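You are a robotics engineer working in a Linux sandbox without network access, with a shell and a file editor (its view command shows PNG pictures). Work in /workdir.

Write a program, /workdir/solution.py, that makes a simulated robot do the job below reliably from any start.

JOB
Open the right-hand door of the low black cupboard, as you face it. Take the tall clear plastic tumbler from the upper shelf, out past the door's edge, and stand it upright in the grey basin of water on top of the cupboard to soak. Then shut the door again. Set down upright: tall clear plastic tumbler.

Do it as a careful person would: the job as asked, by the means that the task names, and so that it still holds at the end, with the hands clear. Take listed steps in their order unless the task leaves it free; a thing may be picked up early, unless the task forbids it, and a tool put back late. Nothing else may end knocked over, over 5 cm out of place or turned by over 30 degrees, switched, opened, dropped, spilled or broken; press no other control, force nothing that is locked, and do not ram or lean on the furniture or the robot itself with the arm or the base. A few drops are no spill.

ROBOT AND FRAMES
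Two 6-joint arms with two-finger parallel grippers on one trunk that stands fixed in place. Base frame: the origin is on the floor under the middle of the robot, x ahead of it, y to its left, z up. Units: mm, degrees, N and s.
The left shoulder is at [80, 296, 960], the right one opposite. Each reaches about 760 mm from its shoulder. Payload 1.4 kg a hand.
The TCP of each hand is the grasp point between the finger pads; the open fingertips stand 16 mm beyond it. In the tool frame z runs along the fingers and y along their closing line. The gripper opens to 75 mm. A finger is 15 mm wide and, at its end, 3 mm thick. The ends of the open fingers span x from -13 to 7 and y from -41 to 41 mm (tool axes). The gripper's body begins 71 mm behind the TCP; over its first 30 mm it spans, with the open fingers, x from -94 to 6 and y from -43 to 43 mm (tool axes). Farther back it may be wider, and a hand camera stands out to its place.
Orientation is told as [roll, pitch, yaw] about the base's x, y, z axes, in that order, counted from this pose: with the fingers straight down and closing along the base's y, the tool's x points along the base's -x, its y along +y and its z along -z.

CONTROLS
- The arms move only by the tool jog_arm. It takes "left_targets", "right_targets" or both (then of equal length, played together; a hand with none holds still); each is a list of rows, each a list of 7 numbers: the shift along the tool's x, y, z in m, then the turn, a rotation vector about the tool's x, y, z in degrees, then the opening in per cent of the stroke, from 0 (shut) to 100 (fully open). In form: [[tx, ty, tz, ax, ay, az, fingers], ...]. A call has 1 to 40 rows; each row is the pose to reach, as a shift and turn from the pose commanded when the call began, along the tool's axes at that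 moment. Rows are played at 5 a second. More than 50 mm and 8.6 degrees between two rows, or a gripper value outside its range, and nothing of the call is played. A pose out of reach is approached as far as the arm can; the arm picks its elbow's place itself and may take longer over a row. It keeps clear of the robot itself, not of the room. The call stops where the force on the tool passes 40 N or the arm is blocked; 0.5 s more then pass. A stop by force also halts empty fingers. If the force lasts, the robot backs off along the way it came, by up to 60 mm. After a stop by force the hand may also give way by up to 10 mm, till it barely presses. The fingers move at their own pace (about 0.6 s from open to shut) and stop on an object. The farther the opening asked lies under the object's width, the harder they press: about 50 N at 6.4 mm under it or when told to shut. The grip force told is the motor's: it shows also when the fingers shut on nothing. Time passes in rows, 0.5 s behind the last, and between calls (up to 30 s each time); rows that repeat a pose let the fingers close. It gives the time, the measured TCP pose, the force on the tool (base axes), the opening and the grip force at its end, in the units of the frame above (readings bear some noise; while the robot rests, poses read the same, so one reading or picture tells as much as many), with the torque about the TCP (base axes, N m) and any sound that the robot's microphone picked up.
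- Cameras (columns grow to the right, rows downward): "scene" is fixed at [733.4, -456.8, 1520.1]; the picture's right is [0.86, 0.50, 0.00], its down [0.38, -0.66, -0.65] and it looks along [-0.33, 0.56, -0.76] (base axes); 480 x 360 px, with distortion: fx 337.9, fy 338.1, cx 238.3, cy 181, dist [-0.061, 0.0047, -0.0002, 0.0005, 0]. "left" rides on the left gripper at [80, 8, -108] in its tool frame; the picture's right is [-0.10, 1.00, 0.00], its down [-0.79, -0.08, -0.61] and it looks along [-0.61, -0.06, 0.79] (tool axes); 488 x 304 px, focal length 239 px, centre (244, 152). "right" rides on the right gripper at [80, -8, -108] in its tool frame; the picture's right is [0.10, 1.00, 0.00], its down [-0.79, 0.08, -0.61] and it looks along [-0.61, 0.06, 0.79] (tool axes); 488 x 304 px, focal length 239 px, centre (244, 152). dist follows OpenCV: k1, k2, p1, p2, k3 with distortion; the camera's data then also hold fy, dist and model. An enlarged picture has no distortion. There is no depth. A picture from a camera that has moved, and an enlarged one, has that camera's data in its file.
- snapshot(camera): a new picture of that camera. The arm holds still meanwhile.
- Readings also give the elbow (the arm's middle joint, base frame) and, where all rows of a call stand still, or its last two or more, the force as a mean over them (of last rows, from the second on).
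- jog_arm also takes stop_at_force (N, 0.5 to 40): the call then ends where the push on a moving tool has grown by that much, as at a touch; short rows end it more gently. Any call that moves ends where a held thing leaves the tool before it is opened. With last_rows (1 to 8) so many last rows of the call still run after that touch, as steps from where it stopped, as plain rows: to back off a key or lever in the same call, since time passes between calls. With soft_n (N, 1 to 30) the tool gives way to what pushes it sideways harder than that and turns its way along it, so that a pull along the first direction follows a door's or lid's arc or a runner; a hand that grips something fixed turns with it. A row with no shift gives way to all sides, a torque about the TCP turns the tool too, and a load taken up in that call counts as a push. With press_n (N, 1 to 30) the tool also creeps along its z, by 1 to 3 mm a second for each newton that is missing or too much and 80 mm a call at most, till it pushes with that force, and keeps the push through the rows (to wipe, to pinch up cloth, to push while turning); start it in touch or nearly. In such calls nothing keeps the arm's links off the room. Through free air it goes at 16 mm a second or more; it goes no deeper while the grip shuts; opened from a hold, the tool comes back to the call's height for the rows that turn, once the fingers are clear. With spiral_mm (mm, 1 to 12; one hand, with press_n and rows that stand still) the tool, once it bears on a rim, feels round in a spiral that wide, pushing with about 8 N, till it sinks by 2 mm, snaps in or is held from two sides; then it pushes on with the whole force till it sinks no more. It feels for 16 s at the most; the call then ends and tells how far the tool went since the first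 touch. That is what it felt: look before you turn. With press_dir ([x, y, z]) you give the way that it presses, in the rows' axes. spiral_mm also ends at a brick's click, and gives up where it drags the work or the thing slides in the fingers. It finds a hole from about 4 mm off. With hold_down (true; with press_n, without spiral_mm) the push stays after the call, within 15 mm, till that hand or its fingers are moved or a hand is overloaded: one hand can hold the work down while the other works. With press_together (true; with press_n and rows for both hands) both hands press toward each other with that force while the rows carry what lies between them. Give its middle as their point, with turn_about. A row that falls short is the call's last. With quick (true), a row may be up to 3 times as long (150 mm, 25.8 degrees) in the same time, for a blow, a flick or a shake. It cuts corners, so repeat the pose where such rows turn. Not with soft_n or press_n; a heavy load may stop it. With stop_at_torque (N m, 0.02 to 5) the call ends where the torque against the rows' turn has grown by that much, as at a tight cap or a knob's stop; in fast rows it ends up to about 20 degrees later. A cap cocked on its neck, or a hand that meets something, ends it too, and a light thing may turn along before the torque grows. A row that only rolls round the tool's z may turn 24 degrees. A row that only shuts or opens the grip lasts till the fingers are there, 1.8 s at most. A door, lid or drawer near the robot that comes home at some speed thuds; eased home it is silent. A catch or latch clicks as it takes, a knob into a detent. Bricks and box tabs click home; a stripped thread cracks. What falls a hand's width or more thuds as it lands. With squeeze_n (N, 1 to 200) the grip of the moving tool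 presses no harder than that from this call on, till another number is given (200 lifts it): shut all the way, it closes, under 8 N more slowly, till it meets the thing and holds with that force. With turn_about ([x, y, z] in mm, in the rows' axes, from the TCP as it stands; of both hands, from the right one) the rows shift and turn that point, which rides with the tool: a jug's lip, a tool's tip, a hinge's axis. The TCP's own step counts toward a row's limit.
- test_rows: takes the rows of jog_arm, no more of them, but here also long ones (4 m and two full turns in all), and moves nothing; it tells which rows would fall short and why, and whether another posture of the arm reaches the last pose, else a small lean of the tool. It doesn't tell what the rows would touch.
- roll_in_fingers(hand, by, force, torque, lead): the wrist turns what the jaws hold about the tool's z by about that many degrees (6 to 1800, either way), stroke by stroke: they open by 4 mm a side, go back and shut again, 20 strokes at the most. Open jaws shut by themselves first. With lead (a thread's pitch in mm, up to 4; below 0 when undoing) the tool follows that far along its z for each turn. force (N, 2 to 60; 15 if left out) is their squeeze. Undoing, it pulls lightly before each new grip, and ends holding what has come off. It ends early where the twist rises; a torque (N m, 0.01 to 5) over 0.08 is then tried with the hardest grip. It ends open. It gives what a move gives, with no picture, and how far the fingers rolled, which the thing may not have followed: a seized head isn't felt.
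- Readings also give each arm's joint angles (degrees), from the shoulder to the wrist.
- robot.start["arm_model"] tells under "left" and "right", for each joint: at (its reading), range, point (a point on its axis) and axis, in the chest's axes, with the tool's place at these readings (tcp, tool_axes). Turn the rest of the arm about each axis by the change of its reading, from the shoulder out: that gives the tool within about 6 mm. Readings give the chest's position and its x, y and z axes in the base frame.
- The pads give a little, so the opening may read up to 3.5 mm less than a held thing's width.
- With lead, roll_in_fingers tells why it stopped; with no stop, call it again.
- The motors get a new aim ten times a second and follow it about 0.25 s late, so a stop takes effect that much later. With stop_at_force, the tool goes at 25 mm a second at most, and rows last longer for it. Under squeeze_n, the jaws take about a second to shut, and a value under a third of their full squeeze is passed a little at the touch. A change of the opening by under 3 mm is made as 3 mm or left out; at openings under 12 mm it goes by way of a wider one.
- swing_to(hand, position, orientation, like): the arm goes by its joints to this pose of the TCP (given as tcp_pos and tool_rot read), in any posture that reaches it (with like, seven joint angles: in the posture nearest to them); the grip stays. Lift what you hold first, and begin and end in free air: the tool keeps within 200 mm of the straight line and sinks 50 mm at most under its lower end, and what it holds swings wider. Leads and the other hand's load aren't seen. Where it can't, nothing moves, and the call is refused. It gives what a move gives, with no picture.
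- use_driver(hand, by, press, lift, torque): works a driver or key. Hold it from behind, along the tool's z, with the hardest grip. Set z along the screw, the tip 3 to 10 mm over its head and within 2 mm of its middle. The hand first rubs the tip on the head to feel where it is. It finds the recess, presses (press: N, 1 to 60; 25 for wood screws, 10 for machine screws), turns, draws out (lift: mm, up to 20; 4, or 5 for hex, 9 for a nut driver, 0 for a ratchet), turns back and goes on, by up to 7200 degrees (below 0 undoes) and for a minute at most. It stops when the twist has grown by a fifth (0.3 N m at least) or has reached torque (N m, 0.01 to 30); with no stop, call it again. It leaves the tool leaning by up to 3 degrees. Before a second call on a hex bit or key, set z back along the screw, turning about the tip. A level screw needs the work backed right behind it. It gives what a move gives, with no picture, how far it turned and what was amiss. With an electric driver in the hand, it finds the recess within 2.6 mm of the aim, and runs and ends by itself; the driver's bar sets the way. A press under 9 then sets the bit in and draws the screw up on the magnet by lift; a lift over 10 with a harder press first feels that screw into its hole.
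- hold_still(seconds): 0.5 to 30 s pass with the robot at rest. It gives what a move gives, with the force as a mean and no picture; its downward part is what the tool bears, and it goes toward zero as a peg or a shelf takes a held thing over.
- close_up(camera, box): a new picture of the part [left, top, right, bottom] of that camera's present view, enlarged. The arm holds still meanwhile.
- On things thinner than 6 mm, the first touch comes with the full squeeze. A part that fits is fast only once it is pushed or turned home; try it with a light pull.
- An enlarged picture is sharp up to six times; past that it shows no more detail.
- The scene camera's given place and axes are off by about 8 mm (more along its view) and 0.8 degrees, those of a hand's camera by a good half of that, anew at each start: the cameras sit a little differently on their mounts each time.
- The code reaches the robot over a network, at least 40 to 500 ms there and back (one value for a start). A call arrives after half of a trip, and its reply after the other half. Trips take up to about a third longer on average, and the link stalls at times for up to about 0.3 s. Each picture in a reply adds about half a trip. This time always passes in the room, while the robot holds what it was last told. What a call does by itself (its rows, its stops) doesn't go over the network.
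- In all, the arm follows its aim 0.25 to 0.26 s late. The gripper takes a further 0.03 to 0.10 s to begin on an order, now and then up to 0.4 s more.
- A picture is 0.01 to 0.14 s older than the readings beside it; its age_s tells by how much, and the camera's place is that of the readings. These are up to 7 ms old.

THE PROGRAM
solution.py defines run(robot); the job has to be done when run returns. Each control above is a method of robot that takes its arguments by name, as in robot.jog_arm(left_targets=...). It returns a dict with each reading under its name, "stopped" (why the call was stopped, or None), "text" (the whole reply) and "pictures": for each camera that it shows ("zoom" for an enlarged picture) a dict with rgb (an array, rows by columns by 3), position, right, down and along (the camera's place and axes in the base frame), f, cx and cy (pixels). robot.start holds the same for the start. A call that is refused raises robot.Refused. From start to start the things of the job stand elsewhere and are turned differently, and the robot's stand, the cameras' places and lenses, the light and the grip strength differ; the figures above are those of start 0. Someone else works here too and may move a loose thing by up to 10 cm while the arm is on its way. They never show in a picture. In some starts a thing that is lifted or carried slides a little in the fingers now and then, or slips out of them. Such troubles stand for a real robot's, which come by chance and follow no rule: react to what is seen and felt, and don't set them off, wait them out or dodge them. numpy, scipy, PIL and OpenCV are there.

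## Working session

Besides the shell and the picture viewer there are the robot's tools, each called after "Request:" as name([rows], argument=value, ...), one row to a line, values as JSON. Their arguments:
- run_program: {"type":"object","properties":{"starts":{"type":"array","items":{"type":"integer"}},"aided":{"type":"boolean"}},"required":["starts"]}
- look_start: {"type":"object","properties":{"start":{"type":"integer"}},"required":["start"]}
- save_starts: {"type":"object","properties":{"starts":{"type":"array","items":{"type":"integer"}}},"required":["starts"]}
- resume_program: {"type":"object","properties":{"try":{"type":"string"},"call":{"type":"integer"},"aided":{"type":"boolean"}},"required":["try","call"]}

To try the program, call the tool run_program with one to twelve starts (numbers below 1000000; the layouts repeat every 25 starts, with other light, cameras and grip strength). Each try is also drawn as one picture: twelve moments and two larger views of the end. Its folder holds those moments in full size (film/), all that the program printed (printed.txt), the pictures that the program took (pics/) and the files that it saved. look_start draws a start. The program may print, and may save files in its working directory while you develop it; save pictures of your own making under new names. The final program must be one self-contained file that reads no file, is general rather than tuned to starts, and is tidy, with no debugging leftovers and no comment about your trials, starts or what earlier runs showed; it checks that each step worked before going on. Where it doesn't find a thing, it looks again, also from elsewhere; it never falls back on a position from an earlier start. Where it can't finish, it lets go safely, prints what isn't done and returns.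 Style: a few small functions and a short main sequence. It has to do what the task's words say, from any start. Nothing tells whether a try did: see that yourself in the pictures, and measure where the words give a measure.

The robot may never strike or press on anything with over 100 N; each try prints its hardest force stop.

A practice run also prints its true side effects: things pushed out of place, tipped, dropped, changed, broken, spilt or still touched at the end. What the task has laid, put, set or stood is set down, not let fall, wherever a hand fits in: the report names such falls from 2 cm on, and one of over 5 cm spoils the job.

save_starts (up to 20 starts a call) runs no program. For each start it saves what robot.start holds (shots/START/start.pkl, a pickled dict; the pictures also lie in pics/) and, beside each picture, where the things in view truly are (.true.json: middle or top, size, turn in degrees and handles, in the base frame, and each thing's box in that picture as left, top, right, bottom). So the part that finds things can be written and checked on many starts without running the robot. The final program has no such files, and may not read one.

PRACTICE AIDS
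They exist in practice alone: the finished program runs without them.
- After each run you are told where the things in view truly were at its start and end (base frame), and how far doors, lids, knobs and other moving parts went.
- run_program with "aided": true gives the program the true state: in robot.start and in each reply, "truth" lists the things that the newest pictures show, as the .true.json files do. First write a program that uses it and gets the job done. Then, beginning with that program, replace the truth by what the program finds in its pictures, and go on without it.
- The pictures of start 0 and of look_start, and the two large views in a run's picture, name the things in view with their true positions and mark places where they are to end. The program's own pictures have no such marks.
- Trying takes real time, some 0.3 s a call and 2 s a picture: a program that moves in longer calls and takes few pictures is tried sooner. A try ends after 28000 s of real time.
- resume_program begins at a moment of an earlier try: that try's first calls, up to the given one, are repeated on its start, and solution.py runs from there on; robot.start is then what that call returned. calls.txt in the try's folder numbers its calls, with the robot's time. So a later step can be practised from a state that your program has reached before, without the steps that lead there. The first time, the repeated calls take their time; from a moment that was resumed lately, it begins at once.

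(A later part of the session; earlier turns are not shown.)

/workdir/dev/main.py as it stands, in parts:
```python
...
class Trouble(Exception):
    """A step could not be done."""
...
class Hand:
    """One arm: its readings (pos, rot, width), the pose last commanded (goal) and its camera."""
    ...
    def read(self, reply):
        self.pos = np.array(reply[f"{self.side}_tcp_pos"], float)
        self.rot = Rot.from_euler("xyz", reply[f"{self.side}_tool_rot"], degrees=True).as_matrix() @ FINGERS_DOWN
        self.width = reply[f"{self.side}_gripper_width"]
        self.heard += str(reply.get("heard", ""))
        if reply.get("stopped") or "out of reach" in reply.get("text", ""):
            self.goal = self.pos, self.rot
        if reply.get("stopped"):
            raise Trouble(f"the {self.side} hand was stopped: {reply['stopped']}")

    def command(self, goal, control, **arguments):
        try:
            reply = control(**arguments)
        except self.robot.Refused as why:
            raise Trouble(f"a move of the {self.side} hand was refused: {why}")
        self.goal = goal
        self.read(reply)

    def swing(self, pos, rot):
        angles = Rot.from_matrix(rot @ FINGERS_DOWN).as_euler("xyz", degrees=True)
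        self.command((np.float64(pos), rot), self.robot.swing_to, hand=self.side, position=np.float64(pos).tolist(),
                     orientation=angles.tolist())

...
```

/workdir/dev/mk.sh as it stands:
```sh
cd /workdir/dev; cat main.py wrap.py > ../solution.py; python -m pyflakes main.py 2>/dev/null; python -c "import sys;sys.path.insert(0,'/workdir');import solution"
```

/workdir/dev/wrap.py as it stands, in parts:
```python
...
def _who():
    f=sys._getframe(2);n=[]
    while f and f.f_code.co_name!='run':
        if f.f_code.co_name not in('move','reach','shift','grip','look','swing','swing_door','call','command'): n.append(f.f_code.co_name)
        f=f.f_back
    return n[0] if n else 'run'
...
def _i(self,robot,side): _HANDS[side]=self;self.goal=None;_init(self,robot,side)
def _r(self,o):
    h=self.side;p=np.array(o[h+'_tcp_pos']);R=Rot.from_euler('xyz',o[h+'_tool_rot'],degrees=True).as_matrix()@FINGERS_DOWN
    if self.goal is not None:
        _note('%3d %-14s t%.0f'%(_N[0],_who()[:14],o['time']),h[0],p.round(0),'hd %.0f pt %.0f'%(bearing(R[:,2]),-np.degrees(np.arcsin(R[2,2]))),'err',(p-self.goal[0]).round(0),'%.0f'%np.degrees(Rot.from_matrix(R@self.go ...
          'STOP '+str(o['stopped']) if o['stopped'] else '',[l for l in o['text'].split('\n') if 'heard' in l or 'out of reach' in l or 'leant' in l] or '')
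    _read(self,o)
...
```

```bash
cd /workdir/dev; python - <<'E'
s=open('main.py').read()
old=s[s.index("        self.heard += str("):s.index("    def swing(")]
new='''        self.heard += str(reply.get("heard", ""))

    def command(self, goal, control, **arguments):
        lag = self.lag()
        try:
            reply = control(**arguments)
        except self.robot.Refused as why:
            raise Trouble(f"a move of the {self.side} hand was refused: {why}")
        self.read(reply)
        self.goal = (self.pos + lag, self.rot) if "out of reach" in reply["text"] else goal
        if reply["stopped"]:
            self.goal = self.pos, self.rot
            raise Trouble(f"the {self.side} hand was stopped: {reply['stopped']}")

'''
s=s.replace(old,new)
open('main.py','w').write(s)
w=open('wrap.py').read()
w=w.replace("def _r(self,o):\n","_cmd=Hand.command\ndef _c(self,goal,control,**a):\n    self._g=goal;_cmd(self,goal,control,**a)\nHand.command=_c\ndef _r(self,o):\n").replace("p-self.goal[0]","p-self._g[0]").replace("R@self.goal[1].T","R@self._g[1].T").replace("'call','command')","'call','command','_c')")
open('wrap.py','w').write(w)
E
sed -n 205,245p main.py; sh mk.sh
```

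```text
    return {**view, "eye": view["tcp"] + rot @ (view["eye"] - view["tcp"]), "axes": view["axes"] @ rot.T}


# ---------------------------------------------------------------- moving

class Hand:
    """One arm: its readings (pos, rot, width), the pose last commanded (goal) and its camera."""

    def __init__(self, robot, side):
        self.robot, self.side = robot, side
        self.shoulder = np.add(robot.start["chest position"], [*robot.start["arm_model"][side]["point"][0][:2], 0])
        self.opening, self.mount_error, self.heard = 100, np.zeros(3), ""
        self.read(robot.start)
        self.goal = self.pos, self.rot

    def read(self, reply):
        self.pos = np.array(reply[f"{self.side}_tcp_pos"], float)
        self.rot = Rot.from_euler("xyz", reply[f"{self.side}_tool_rot"], degrees=True).as_matrix() @ FINGERS_DOWN
        self.width = reply[f"{self.side}_gripper_width"]
        self.heard += str(reply.get("heard", ""))

    def command(self, goal, control, **arguments):
        lag = self.lag()
        try:
            reply = control(**arguments)
        except self.robot.Refused as why:
            raise Trouble(f"a move of the {self.side} hand was refused: {why}")
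        self.read(reply)
        self.goal = (self.pos + lag, self.rot) if "out of reach" in reply["text"] else goal
        if reply["stopped"]:
            self.goal = self.pos, self.rot
            raise Trouble(f"the {self.side} hand was stopped: {reply['stopped']}")

    def swing(self, pos, rot):
        angles = Rot.from_matrix(rot @ FINGERS_DOWN).as_euler("xyz", degrees=True)
        self.command((np.float64(pos), rot), self.robot.swing_to, hand=self.side, position=np.float64(pos).tolist(),
                     orientation=angles.tolist())

    def move(self, *poses, step=30, **options):
        """Go through the poses in straight lines."""
        way = []
```

Request:
run_program(starts=[100,101,102,103,104,105,111,112,113,118,123,132])

```text
start 100: the program ran to its end; ended at 130 s after 84 calls; force stops 0; side effects: none; picture: runs/022_start100/film.png
truly, at the start (base frame, mm): right black cupboard door middle [499.0, 188.0, 441.0], turned to 0.0 degrees (shut 0.0, open 108.0); water basin top [731.0, 311.0, 804.0], turned 156.0 degrees; carton front flap middle [397.0, 466.0, 998.0], turned to -0.0 degrees (shut 0.0, open 200.0); carton right flap middle [467.0, 433.0, 994.0], turned to -0.0 degrees (shut 0.0, open 200.0); spares carton middle [431.0, 488.0, 896.0], turned -57.0 degrees; carton back flap middle [465.0, 510.0, 998.0], turned to -0.0 degrees (shut 0.0, open 200.0)
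truly, at the end (base frame, mm): right black cupboard door middle [499.0, 188.0, 441.0], turned to 0.0 degrees (shut 0.0, open 108.0); tall tumbler middle [733.0, 303.0, 874.0], turned -66.0 degrees; water basin top [731.0, 311.0, 804.0], turned 156.0 degrees; carton front flap middle [397.0, 466.0, 998.0], turned to -0.0 degrees (shut 0.0, open 200.0); carton right flap middle [467.0, 433.0, 994.0], turned to -0.0 degrees (shut 0.0, open 200.0); carton back flap middle [465.0, 510.0, 998.0], turned to -0.0 degrees (shut 0.0, open 200.0); spares carton middle [431.0, 488.0, 896.0], turned -57.0 degrees; left black cupboard door middle [217.0, 470.0, 441.0], turned to 0.0 degrees (shut 0.0, open 108.0)
truly, parts that move: right black cupboard door turns from 0 (shut) to 108 (open) degrees: 0 at the start, 0 to 89.1 on the way, 0 at the end; carton front flap turns from 0 (shut) to 200 (open) degrees: -0 at the start, -0 to -0 on the way, -0 at the end; carton right flap turns from 0 (shut) to 200 (open) degrees: -0 at the start, -0 to -0 on the way, -0 at the end; carton back flap turns from 0 (shut) to 200 (open) degrees: -0 at the start, -0 to -0 on the way, -0 at the end; left black cupboard door turns from 0 (shut) to 108 (open) degrees: 0 at the start, 0 to 0 on the way, 0 at the end

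start 101: the program ran to its end; ended at 137 s after 83 calls; force stops 0; side effects: none; picture: runs/022_start101/film.png
truly, at the start (base frame, mm): right black cupboard door middle [534.0, 224.0, 441.0], turned to 0.0 degrees (shut 0.0, open 108.0); water basin top [646.0, 352.0, 804.0], turned 167.0 degrees; carton front flap middle [432.0, 501.0, 998.0], turned to -0.0 degrees (shut 0.0, open 200.0); carton right flap middle [502.0, 469.0, 994.0], turned to -0.0 degrees (shut 0.0, open 200.0); spares carton middle [466.0, 523.0, 896.0], turned -57.0 degrees; carton back flap middle [501.0, 546.0, 998.0], turned to -0.0 degrees (shut 0.0, open 200.0); water basin middle [646.0, 352.0, 829.0], turned 167.0 degrees
truly, at the end (base frame, mm): right black cupboard door middle [534.0, 224.0, 441.0], turned to 0.0 degrees (shut 0.0, open 108.0); tall tumbler middle [648.0, 351.0, 874.0], turned -37.0 degrees; water basin top [646.0, 352.0, 804.0], turned 167.0 degrees; carton front flap middle [432.0, 501.0, 998.0], turned to -0.0 degrees (shut 0.0, open 200.0); carton right flap middle [502.0, 469.0, 994.0], turned to -0.0 degrees (shut 0.0, open 200.0); carton back flap middle [501.0, 546.0, 998.0], turned to -0.0 degrees (shut 0.0, open 200.0); spares carton middle [466.0, 523.0, 896.0], turned -57.0 degrees; water basin middle [646.0, 352.0, 829.0], turned 167.0 degrees; left black cupboard door middle [252.0, 506.0, 441.0], turned to 0.0 degrees (shut 0.0, open 108.0)
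truly, parts that move: right black cupboard door turns from 0 (shut) to 108 (open) degrees: 0 at the start, 0 to 89.7 on the way, 0 at the end; carton front flap turns from 0 (shut) to 200 (open) degrees: -0 at the start, -0 to -0 on the way, -0 at the end; carton right flap turns from 0 (shut) to 200 (open) degrees: -0 at the start, -0 to -0 on the way, -0 at the end; carton back flap turns from 0 (shut) to 200 (open) degrees: -0 at the start, -0 to -0 on the way, -0 at the end; left black cupboard door turns from 0 (shut) to 108 (open) degrees: 0 at the start, 0 to 0 on the way, 0 at the end

start 102: the program ran to its end; ended at 121 s after 82 calls; force stops 0; side effects: none; picture: runs/022_start102/film.png
truly, at the start (base frame, mm): right black cupboard door middle [499.0, 188.0, 441.0], turned to 0.0 degrees (shut 0.0, open 108.0); water basin top [654.0, 238.0, 804.0], turned -18.0 degrees; carton front flap middle [397.0, 466.0, 998.0], turned to -0.0 degrees (shut 0.0, open 200.0); carton right flap middle [467.0, 433.0, 994.0], turned to -0.0 degrees (shut 0.0, open 200.0); spares carton middle [431.0, 488.0, 896.0], turned -57.0 degrees; carton back flap middle [465.0, 510.0, 998.0], turned to -0.0 degrees (shut 0.0, open 200.0); water basin middle [654.0, 238.0, 829.0], turned -18.0 degrees
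truly, at the end (base frame, mm): right black cupboard door middle [499.0, 188.0, 441.0], turned to -0.0 degrees (shut 0.0, open 108.0); tall tumbler middle [669.0, 227.0, 874.0], turned -50.0 degrees; water basin top [654.0, 238.0, 804.0], turned -18.0 degrees; carton front flap middle [397.0, 466.0, 998.0], turned to -0.0 degrees (shut 0.0, open 200.0); carton right flap middle [467.0, 433.0, 994.0], turned to -0.0 degrees (shut 0.0, open 200.0); carton back flap middle [465.0, 510.0, 998.0], turned to -0.0 degrees (shut 0.0, open 200.0); spares carton middle [431.0, 488.0, 896.0], turned -57.0 degrees; water basin middle [654.0, 238.0, 829.0], turned -18.0 degrees; left black cupboard door middle [217.0, 470.0, 441.0], turned to 0.0 degrees (shut 0.0, open 108.0)
truly, parts that move: right black cupboard door turns from 0 (shut) to 108 (open) degrees: 0 at the start, 0 to 86.6 on the way, -0 at the end; carton front flap turns from 0 (shut) to 200 (open) degrees: -0 at the start, -0 to -0 on the way, -0 at the end; carton right flap turns from 0 (shut) to 200 (open) degrees: -0 at the start, -0 to -0 on the way, -0 at the end; carton back flap turns from 0 (shut) to 200 (open) degrees: -0 at the start, -0 to -0 on the way, -0 at the end; left black cupboard door turns from 0 (shut) to 108 (open) degrees: 0 at the start, 0 to 0 on the way, 0 at the end

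start 103: the program ran to its end; ended at 125 s after 83 calls; force stops 0; side effects: none; picture: runs/022_start103/film.png
truly, at the start (base frame, mm): right black cupboard door middle [569.0, 118.0, 441.0], turned to 0.0 degrees (shut 0.0, open 108.0); water basin top [669.0, 221.0, 804.0], turned -132.0 degrees; carton front flap middle [468.0, 395.0, 998.0], turned to -0.0 degrees (shut 0.0, open 200.0); carton right flap middle [537.0, 363.0, 994.0], turned to -0.0 degrees (shut 0.0, open 200.0); spares carton middle [502.0, 417.0, 896.0], turned -57.0 degrees; carton back flap middle [536.0, 440.0, 998.0], turned to -0.0 degrees (shut 0.0, open 200.0); water basin middle [669.0, 221.0, 829.0], turned -132.0 degrees
truly, at the end (base frame, mm): right black cupboard door middle [569.0, 118.0, 441.0], turned to 0.0 degrees (shut 0.0, open 108.0); tall tumbler middle [663.0, 217.0, 874.0], turned -45.0 degrees; water basin top [669.0, 221.0, 804.0], turned -132.0 degrees; carton front flap middle [468.0, 395.0, 998.0], turned to -0.0 degrees (shut 0.0, open 200.0); carton right flap middle [537.0, 363.0, 994.0], turned to -0.0 degrees (shut 0.0, open 200.0); carton back flap middle [536.0, 440.0, 998.0], turned to -0.0 degrees (shut 0.0, open 200.0); spares carton middle [502.0, 417.0, 896.0], turned -57.0 degrees; water basin middle [669.0, 221.0, 829.0], turned -132.0 degrees; left black cupboard door middle [287.0, 400.0, 441.0], turned to 0.0 degrees (shut 0.0, open 108.0)
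truly, parts that move: right black cupboard door turns from 0 (shut) to 108 (open) degrees: 0 at the start, 0 to 90.5 on the way, 0 at the end; carton front flap turns from 0 (shut) to 200 (open) degrees: -0 at the start, -0 to -0 on the way, -0 at the end; carton right flap turns from 0 (shut) to 200 (open) degrees: -0 at the start, -0 to -0 on the way, -0 at the end; carton back flap turns from 0 (shut) to 200 (open) degrees: -0 at the start, -0 to -0 on the way, -0 at the end; left black cupboard door turns from 0 (shut) to 108 (open) degrees: 0 at the start, 0 to 0 on the way, 0 at the end

start 104: the program ran to its end; ended at 121 s after 82 calls; force stops 0; side effects: none; picture: runs/022_start104/film.png
truly, at the start (base frame, mm): right black cupboard door middle [569.0, 189.0, 441.0], turned to 0.0 degrees (shut 0.0, open 108.0); carton front flap middle [468.0, 466.0, 998.0], turned to -0.0 degrees (shut 0.0, open 200.0); carton right flap middle [537.0, 434.0, 994.0], turned to -0.0 degrees (shut 0.0, open 200.0); spares carton middle [502.0, 488.0, 896.0], turned -57.0 degrees; carton back flap middle [536.0, 510.0, 998.0], turned to -0.0 degrees (shut 0.0, open 200.0)
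truly, at the end (base frame, mm): right black cupboard door middle [569.0, 189.0, 441.0], turned to 0.0 degrees (shut 0.0, open 108.0); tall tumbler middle [728.0, 356.0, 874.0], turned 64.0 degrees; water basin top [736.0, 360.0, 804.0], turned 102.0 degrees; carton front flap middle [468.0, 466.0, 998.0], turned to -0.0 degrees (shut 0.0, open 200.0); carton right flap middle [537.0, 434.0, 994.0], turned to -0.0 degrees (shut 0.0, open 200.0); carton back flap middle [536.0, 510.0, 998.0], turned to -0.0 degrees (shut 0.0, open 200.0); spares carton middle [502.0, 488.0, 896.0], turned -57.0 degrees; left black cupboard door middle [287.0, 470.0, 441.0], turned to 0.0 degrees (shut 0.0, open 108.0)
truly, parts that move: right black cupboard door turns from 0 (shut) to 108 (open) degrees: 0 at the start, 0 to 88.3 on the way, 0 at the end; carton front flap turns from 0 (shut) to 200 (open) degrees: -0 at the start, -0 to -0 on the way, -0 at the end; carton right flap turns from 0 (shut) to 200 (open) degrees: -0 at the start, -0 to -0 on the way, -0 at the end; carton back flap turns from 0 (shut) to 200 (open) degrees: -0 at the start, -0 to -0 on the way, -0 at the end; left black cupboard door turns from 0 (shut) to 108 (open) degrees: 0 at the start, 0 to 0 on the way, 0 at the end

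start 105: the program ran to its end; ended at 133 s after 82 calls; force stops 0; side effects: none; picture: runs/022_start105/film.png
truly, at the start (base frame, mm): right black cupboard door middle [499.0, 188.0, 441.0], turned to 0.0 degrees (shut 0.0, open 108.0); water basin top [707.0, 294.0, 804.0], turned -56.0 degrees; carton front flap middle [397.0, 466.0, 998.0], turned to -0.0 degrees (shut 0.0, open 200.0); carton right flap middle [467.0, 433.0, 994.0], turned to -0.0 degrees (shut 0.0, open 200.0); spares carton middle [431.0, 488.0, 896.0], turned -57.0 degrees; carton back flap middle [465.0, 510.0, 998.0], turned to -0.0 degrees (shut 0.0, open 200.0)
truly, at the end (base frame, mm): right black cupboard door middle [499.0, 188.0, 441.0], turned to 0.0 degrees (shut 0.0, open 108.0); tall tumbler middle [711.0, 290.0, 874.0], turned -49.0 degrees; water basin top [707.0, 294.0, 804.0], turned -56.0 degrees; carton front flap middle [397.0, 466.0, 998.0], turned to -0.0 degrees (shut 0.0, open 200.0); carton right flap middle [467.0, 433.0, 994.0], turned to -0.0 degrees (shut 0.0, open 200.0); carton back flap middle [465.0, 510.0, 998.0], turned to -0.0 degrees (shut 0.0, open 200.0); spares carton middle [431.0, 488.0, 896.0], turned -57.0 degrees; left black cupboard door middle [217.0, 470.0, 441.0], turned to 0.0 degrees (shut 0.0, open 108.0)
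truly, parts that move: right black cupboard door turns from 0 (shut) to 108 (open) degrees: 0 at the start, 0 to 89.3 on the way, 0 at the end; carton front flap turns from 0 (shut) to 200 (open) degrees: -0 at the start, -0 to -0 on the way, -0 at the end; carton right flap turns from 0 (shut) to 200 (open) degrees: -0 at the start, -0 to -0 on the way, -0 at the end; carton back flap turns from 0 (shut) to 200 (open) degrees: -0 at the start, -0 to -0 on the way, -0 at the end; left black cupboard door turns from 0 (shut) to 108 (open) degrees: 0 at the start, 0 to 0 on the way, 0 at the end

start 111: the program ran to its end; ended at 144 s after 86 calls; force stops 0; side effects: none; picture: runs/022_start111/film.png
truly, at the start (base frame, mm): right black cupboard door middle [499.0, 259.0, 441.0], turned to 0.0 degrees (shut 0.0, open 108.0); water basin top [675.0, 417.0, 804.0], turned -5.0 degrees; carton front flap middle [397.0, 537.0, 998.0], turned to -0.0 degrees (shut 0.0, open 200.0); carton right flap middle [467.0, 504.0, 994.0], turned to -0.0 degrees (shut 0.0, open 200.0); spares carton middle [431.0, 559.0, 896.0], turned -57.0 degrees; carton back flap middle [465.0, 581.0, 998.0], turned to -0.0 degrees (shut 0.0, open 200.0); water basin middle [675.0, 417.0, 829.0], turned -5.0 degrees
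truly, at the end (base frame, mm): right black cupboard door middle [499.0, 259.0, 441.0], turned to 0.0 degrees (shut 0.0, open 108.0); tall tumbler middle [672.0, 421.0, 874.0], turned -41.0 degrees; water basin top [675.0, 417.0, 804.0], turned -5.0 degrees; carton right flap middle [467.0, 504.0, 994.0], turned to -0.0 degrees (shut 0.0, open 200.0); carton front flap middle [397.0, 537.0, 998.0], turned to -0.0 degrees (shut 0.0, open 200.0); carton back flap middle [465.0, 581.0, 998.0], turned to -0.0 degrees (shut 0.0, open 200.0); spares carton middle [431.0, 559.0, 896.0], turned -57.0 degrees; left black cupboard door middle [217.0, 541.0, 441.0], turned to 0.0 degrees (shut 0.0, open 108.0); water basin middle [675.0, 417.0, 829.0], turned -5.0 degrees
truly, parts that move: right black cupboard door turns from 0 (shut) to 108 (open) degrees: 0 at the start, 0 to 89.2 on the way, 0 at the end; carton front flap turns from 0 (shut) to 200 (open) degrees: -0 at the start, -0 to -0 on the way, -0 at the end; carton right flap turns from 0 (shut) to 200 (open) degrees: -0 at the start, -0 to -0 on the way, -0 at the end; carton back flap turns from 0 (shut) to 200 (open) degrees: -0 at the start, -0 to -0 on the way, -0 at the end; left black cupboard door turns from 0 (shut) to 108 (open) degrees: 0 at the start, 0 to 0 on the way, 0 at the end

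start 112: the program ran to its end; ended at 119 s after 84 calls; force stops 0; side effects: none; picture: runs/022_start112/film.png
truly, at the start (base frame, mm): right black cupboard door middle [534.0, 153.0, 441.0], turned to 0.0 degrees (shut 0.0, open 108.0); water basin top [705.0, 230.0, 804.0], turned -27.0 degrees; carton front flap middle [433.0, 430.0, 998.0], turned to -0.0 degrees (shut 0.0, open 200.0); carton right flap middle [502.0, 398.0, 994.0], turned to -0.0 degrees (shut 0.0, open 200.0); spares carton middle [467.0, 453.0, 896.0], turned -57.0 degrees; carton back flap middle [501.0, 475.0, 998.0], turned to -0.0 degrees (shut 0.0, open 200.0); water basin middle [705.0, 230.0, 829.0], turned -27.0 degrees
truly, at the end (base frame, mm): right black cupboard door middle [534.0, 153.0, 441.0], turned to 0.0 degrees (shut 0.0, open 108.0); tall tumbler middle [700.0, 230.0, 874.0], turned -80.0 degrees; water basin top [705.0, 230.0, 804.0], turned -27.0 degrees; carton front flap middle [433.0, 430.0, 998.0], turned to -0.0 degrees (shut 0.0, open 200.0); carton right flap middle [502.0, 398.0, 994.0], turned to -0.0 degrees (shut 0.0, open 200.0); carton back flap middle [501.0, 475.0, 998.0], turned to -0.0 degrees (shut 0.0, open 200.0); spares carton middle [467.0, 453.0, 896.0], turned -57.0 degrees; left black cupboard door middle [252.0, 435.0, 441.0], turned to 0.0 degrees (shut 0.0, open 108.0); water basin middle [705.0, 230.0, 829.0], turned -27.0 degrees
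truly, parts that move: right black cupboard door turns from 0 (shut) to 108 (open) degrees: 0 at the start, 0 to 90.3 on the way, 0 at the end; carton front flap turns from 0 (shut) to 200 (open) degrees: -0 at the start, -0 to -0 on the way, -0 at the end; carton right flap turns from 0 (shut) to 200 (open) degrees: -0 at the start, -0 to -0 on the way, -0 at the end; carton back flap turns from 0 (shut) to 200 (open) degrees: -0 at the start, -0 to -0 on the way, -0 at the end; left black cupboard door turns from 0 (shut) to 108 (open) degrees: 0 at the start, 0 to 0 on the way, 0 at the end

start 113: the program ran to its end; ended at 138 s after 85 calls; force stops 0; side effects: none; picture: runs/022_start113/film.png
truly, at the start (base frame, mm): right black cupboard door middle [569.0, 118.0, 441.0], turned to 0.0 degrees (shut 0.0, open 108.0); carton front flap middle [468.0, 395.0, 998.0], turned to -0.0 degrees (shut 0.0, open 200.0); carton right flap middle [537.0, 363.0, 994.0], turned to -0.0 degrees (shut 0.0, open 200.0); spares carton middle [502.0, 417.0, 896.0], turned -57.0 degrees; carton back flap middle [536.0, 440.0, 998.0], turned to -0.0 degrees (shut 0.0, open 200.0)
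truly, at the end (base frame, mm): right black cupboard door middle [569.0, 118.0, 441.0], turned to 0.0 degrees (shut 0.0, open 108.0); tall tumbler middle [702.0, 266.0, 874.0], turned -52.0 degrees; water basin top [696.0, 272.0, 804.0], turned 62.0 degrees; carton front flap middle [468.0, 395.0, 998.0], turned to -0.0 degrees (shut 0.0, open 200.0); carton right flap middle [537.0, 363.0, 994.0], turned to -0.0 degrees (shut 0.0, open 200.0); carton back flap middle [536.0, 440.0, 998.0], turned to -0.0 degrees (shut 0.0, open 200.0); spares carton middle [502.0, 417.0, 896.0], turned -57.0 degrees; water basin middle [696.0, 272.0, 829.0], turned 62.0 degrees; left black cupboard door middle [287.0, 400.0, 441.0], turned to 0.0 degrees (shut 0.0, open 108.0)
truly, parts that move: right black cupboard door turns from 0 (shut) to 108 (open) degrees: 0 at the start, 0 to 90.1 on the way, 0 at the end; carton front flap turns from 0 (shut) to 200 (open) degrees: -0 at the start, -0 to -0 on the way, -0 at the end; carton right flap turns from 0 (shut) to 200 (open) degrees: -0 at the start, -0 to -0 on the way, -0 at the end; carton back flap turns from 0 (shut) to 200 (open) degrees: -0 at the start, -0 to -0 on the way, -0 at the end; left black cupboard door turns from 0 (shut) to 108 (open) degrees: 0 at the start, 0 to 0 on the way, 0 at the end

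start 118: the program ran to its end; ended at 153 s after 84 calls; force stops 0; side effects: none; picture: runs/022_start118/film.png
truly, at the start (base frame, mm): right black cupboard door middle [534.0, 224.0, 441.0], turned to 0.0 degrees (shut 0.0, open 108.0); water basin top [614.0, 298.0, 804.0], turned -157.0 degrees; carton front flap middle [433.0, 501.0, 998.0], turned to -0.0 degrees (shut 0.0, open 200.0); carton right flap middle [502.0, 469.0, 994.0], turned to -0.0 degrees (shut 0.0, open 200.0); spares carton middle [467.0, 523.0, 896.0], turned -57.0 degrees; carton back flap middle [501.0, 545.0, 998.0], turned to -0.0 degrees (shut 0.0, open 200.0); water basin middle [614.0, 298.0, 829.0], turned -157.0 degrees
truly, at the end (base frame, mm): right black cupboard door middle [534.0, 224.0, 441.0], turned to 0.0 degrees (shut 0.0, open 108.0); tall tumbler middle [617.0, 295.0, 874.0], turned -46.0 degrees; water basin top [614.0, 298.0, 804.0], turned -157.0 degrees; carton front flap middle [433.0, 501.0, 998.0], turned to -0.0 degrees (shut 0.0, open 200.0); carton right flap middle [502.0, 469.0, 994.0], turned to -0.0 degrees (shut 0.0, open 200.0); water basin middle [614.0, 298.0, 829.0], turned -157.0 degrees; carton back flap middle [501.0, 545.0, 998.0], turned to -0.0 degrees (shut 0.0, open 200.0); spares carton middle [467.0, 523.0, 896.0], turned -57.0 degrees; left black cupboard door middle [252.0, 506.0, 441.0], turned to 0.0 degrees (shut 0.0, open 108.0)
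truly, parts that move: right black cupboard door turns from 0 (shut) to 108 (open) degrees: 0 at the start, 0 to 90.6 on the way, 0 at the end; carton front flap turns from 0 (shut) to 200 (open) degrees: -0 at the start, -0 to -0 on the way, -0 at the end; carton right flap turns from 0 (shut) to 200 (open) degrees: -0 at the start, -0 to -0 on the way, -0 at the end; carton back flap turns from 0 (shut) to 200 (open) degrees: -0 at the start, -0 to -0 on the way, -0 at the end; left black cupboard door turns from 0 (shut) to 108 (open) degrees: 0 at the start, 0 to 0 on the way, 0 at the end

start 123: the program ran to its end; ended at 120 s after 83 calls; force stops 0; side effects: none; picture: runs/022_start123/film.png
truly, at the start (base frame, mm): right black cupboard door middle [499.0, 188.0, 441.0], turned to 0.0 degrees (shut 0.0, open 108.0); carton front flap middle [397.0, 466.0, 998.0], turned to -0.0 degrees (shut 0.0, open 200.0); carton right flap middle [467.0, 433.0, 994.0], turned to -0.0 degrees (shut 0.0, open 200.0); spares carton middle [431.0, 488.0, 896.0], turned -57.0 degrees; carton back flap middle [465.0, 510.0, 998.0], turned to -0.0 degrees (shut 0.0, open 200.0); water basin middle [680.0, 370.0, 829.0], turned 11.0 degrees
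truly, at the end (base frame, mm): right black cupboard door middle [499.0, 188.0, 441.0], turned to 0.0 degrees (shut 0.0, open 108.0); tall tumbler middle [673.0, 376.0, 874.0], turned -44.0 degrees; water basin top [680.0, 370.0, 804.0], turned 11.0 degrees; carton front flap middle [397.0, 466.0, 998.0], turned to -0.0 degrees (shut 0.0, open 200.0); carton right flap middle [467.0, 433.0, 994.0], turned to -0.0 degrees (shut 0.0, open 200.0); carton back flap middle [465.0, 510.0, 998.0], turned to -0.0 degrees (shut 0.0, open 200.0); spares carton middle [431.0, 488.0, 896.0], turned -57.0 degrees; left black cupboard door middle [217.0, 470.0, 441.0], turned to 0.0 degrees (shut 0.0, open 108.0)
truly, parts that move: right black cupboard door turns from 0 (shut) to 108 (open) degrees: 0 at the start, 0 to 88.7 on the way, 0 at the end; carton front flap turns from 0 (shut) to 200 (open) degrees: -0 at the start, -0 to -0 on the way, -0 at the end; carton right flap turns from 0 (shut) to 200 (open) degrees: -0 at the start, -0 to -0 on the way, -0 at the end; carton back flap turns from 0 (shut) to 200 (open) degrees: -0 at the start, -0 to -0 on the way, -0 at the end; left black cupboard door turns from 0 (shut) to 108 (open) degrees: 0 at the start, 0 to 0 on the way, 0 at the end

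start 132: the program ran to its end; ended at 132 s after 83 calls; force stops 0; side effects: none; picture: runs/022_start132/film.png
truly, at the start (base frame, mm): right black cupboard door middle [499.0, 188.0, 441.0], turned to 0.0 degrees (shut 0.0, open 108.0); water basin top [628.0, 238.0, 804.0], turned -126.0 degrees; carton front flap middle [397.0, 466.0, 998.0], turned to -0.0 degrees (shut 0.0, open 200.0); carton right flap middle [467.0, 433.0, 994.0], turned to -0.0 degrees (shut 0.0, open 200.0); spares carton middle [431.0, 488.0, 896.0], turned -57.0 degrees; carton back flap middle [465.0, 510.0, 998.0], turned to -0.0 degrees (shut 0.0, open 200.0); water basin middle [628.0, 238.0, 829.0], turned -126.0 degrees
truly, at the end (base frame, mm): right black cupboard door middle [499.0, 188.0, 441.0], turned to 0.0 degrees (shut 0.0, open 108.0); tall tumbler middle [624.0, 233.0, 874.0], turned -76.0 degrees; water basin top [628.0, 238.0, 804.0], turned -126.0 degrees; carton front flap middle [397.0, 466.0, 998.0], turned to -0.0 degrees (shut 0.0, open 200.0); carton right flap middle [467.0, 433.0, 994.0], turned to -0.0 degrees (shut 0.0, open 200.0); carton back flap middle [465.0, 510.0, 998.0], turned to -0.0 degrees (shut 0.0, open 200.0); spares carton middle [431.0, 488.0, 896.0], turned -57.0 degrees; water basin middle [628.0, 238.0, 829.0], turned -126.0 degrees; left black cupboard door middle [217.0, 470.0, 441.0], turned to 0.0 degrees (shut 0.0, open 108.0)
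truly, parts that move: right black cupboard door turns from 0 (shut) to 108 (open) degrees: 0 at the start, 0 to 89.3 on the way, 0 at the end; carton front flap turns from 0 (shut) to 200 (open) degrees: -0 at the start, -0 to -0 on the way, -0 at the end; carton right flap turns from 0 (shut) to 200 (open) degrees: -0 at the start, -0 to -0 on the way, -0 at the end; carton back flap turns from 0 (shut) to 200 (open) degrees: -0 at the start, -0 to -0 on the way, -0 at the end; left black cupboard door turns from 0 (shut) to 108 (open) degrees: 0 at the start, 0 to 0 on the way, 0 at the end
```

```bash
cd /workdir; python dev/rep.py '022*' | grep -v "shut calls" | cut -c1-170 | sed 's/hinge.*//'
```

```text
022_start100 find_cD:71 calibrF:83,87 grip_hD:77,65 find_bB:76,77 find_tF:55 close_T:66,72,73,71,66 held_tT:55,47 check_B:83 check_T:48
       plan [45.3 20. 0. ] local [ 64. 260. 446.] 
      width 55.1..55.9 stems [110, 111] tilts [[-5.0, 5.0], [-5.0, 6.0]]
022_start101 find_cD:76 calibrF:85,89 grip_hD:82,65 find_bB:77,79 find_tF:55 close_T:65,70,73,76,67 held_tT:60,50 check_B:80 check_T:52
       plan [45.2 20. 0. ] local [ 49. 236. 454.] 
      width 55.5..56.6 stems [114, 114] tilts [[-2.0, 2.0], [-2.0, 2.0]]
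022_start102 find_cD:73 calibrF:79,86 grip_hD:67,62 find_bB:79,61 find_tF:58 close_T:65,71,74,76,69 held_tT:53,51 check_B:81 check_T:48
       plan [44.7 20. 0. ] local [ 51. 259. 451.] 
      width 56.2..56.2 stems [98, 100] tilts [[-2.0, -1.0], [-1.0, 2.0]]
022_start103 find_cD:74 calibrF:80,86 grip_hD:77,62 find_bB:77,73 find_tF:51 close_T:64,69,73,76,71 held_tT:58,51 check_B:81 check_T:49
       plan [45.2 20. 0. ] local [ 59. 280. 446.] 
       75 shut_door t109 r [ 490. -302. 688.] hd 80 pt 23 err [2. 1. 8.] 3 F [-0. 1. 1.] w 18.3 ["right hand out of reach, approached as far as the arm can: row 1 (row 1:
      width 56.1..56.1 stems [97, 99] tilts [[-0.0, 1.0], [0.0, 2.0]]
022_start104 find_cD:72 calibrF:82,89 grip_hD:68,61 find_bB:75,78 find_tF:58 close_T:58,73,70,73,65 held_tT:58,54 check_B:80 check_T:46
       plan [44.9 20. 0. ] local [ 61. 211. 448.] 
      width 55.9..56.2 stems [127, 127] tilts [[-6.0, 9.0], [-6.0, 6.0]]
022_start105 find_cD:70 calibrF:80,88 grip_hD:70,64 find_bB:75,73 find_tF:51 close_T:57,71,73,76,70 held_tT:58,45 check_B:80 check_T:45
       plan [45.1 20. 0. ] local [ 69. 234. 448.] 
      width 55.9..55.9 stems [101, 110] tilts [[-0.0, -0.0], [2.0, -1.0]]
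022_start111 find_cD:77 calibrF:89,89 grip_hD:82,65 find_bB:74,76 find_tF:56 close_T:63,73,73,75,68 held_tT:53,45 check_B:81 check_T:45
       plan [45. 20. 0.] local [ 70. 273. 447.] 
      width 56.0..56.0 stems [97, 98] tilts [[-1.0, 2.0], [-1.0, 2.0]]
022_start112 find_cD:76 calibrF:75,89 grip_hD:78,65 find_bB:81,61 find_tF:53 close_T:64,69,72,74,70 held_tT:53,50 check_B:81 check_T:49
       plan [45.1 20. 0. ] local [ 58. 249. 450.] 
       76 shut_door t104 r [ 446. -257. 661.] hd 84 pt 28 err [ -3. -7. -19.] 5 F [ 1. -1. -2.] w 17.9 ["right hand out of reach, approached as far as the arm can: row 1 
      width 54.2..56.2 stems [97, 97] tilts [[-3.0, 4.0], [-1.0, 4.0]]
022_start113 find_cD:72 calibrF:78,90 grip_hD:72,63 find_bB:81,80 find_tF:52 close_T:59,70,74,75,71 held_tT:60,53 check_B:82 check_T:50
       plan [44.8 20. 0. ] local [ 65. 302. 451.] 
      width 56.0..56.0 stems [102, 102] tilts [[-3.0, 2.0], [-3.0, 3.0]]
022_start118 find_cD:73 calibrF:86,89 grip_hD:79,64 find_bB:74,69 find_tF:54 close_T:62,72,73,75,69 held_tT:64,57 check_B:82 check_T:46
       plan [45.1 20. 0. ] local [ 56. 263. 450.] 
      width 55.9..56.6 stems [104, 104] tilts [[-1.0, 1.0], [-1.0, 1.0]]
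022_start123 find_cD:69 calibrF:73,88 grip_hD:68,63 find_bB:75,75 find_tF:56 close_T:61,77,74,75,69 held_tT:57,51 check_B:79 check_T:46
       plan [44.9 20. 0. ] local [ 69. 267. 448.] 
      width 56.0..56.1 stems [102, 100] tilts [[0.0, 0.0], [2.0, -0.0]]
022_start132 find_cD:76 calibrF:86,88 grip_hD:78,65 find_bB:80,66 find_tF:57 close_T:61,79,79,77,66 held_tT:58,53 check_B:81 check_T:49
       plan [74.7 20. 5. ] local [ 56. 365. 446.] 
      width 55.6..55.6 stems [98, 99] tilts [[-1.0, -0.0], [1.0, 1.0]]
```

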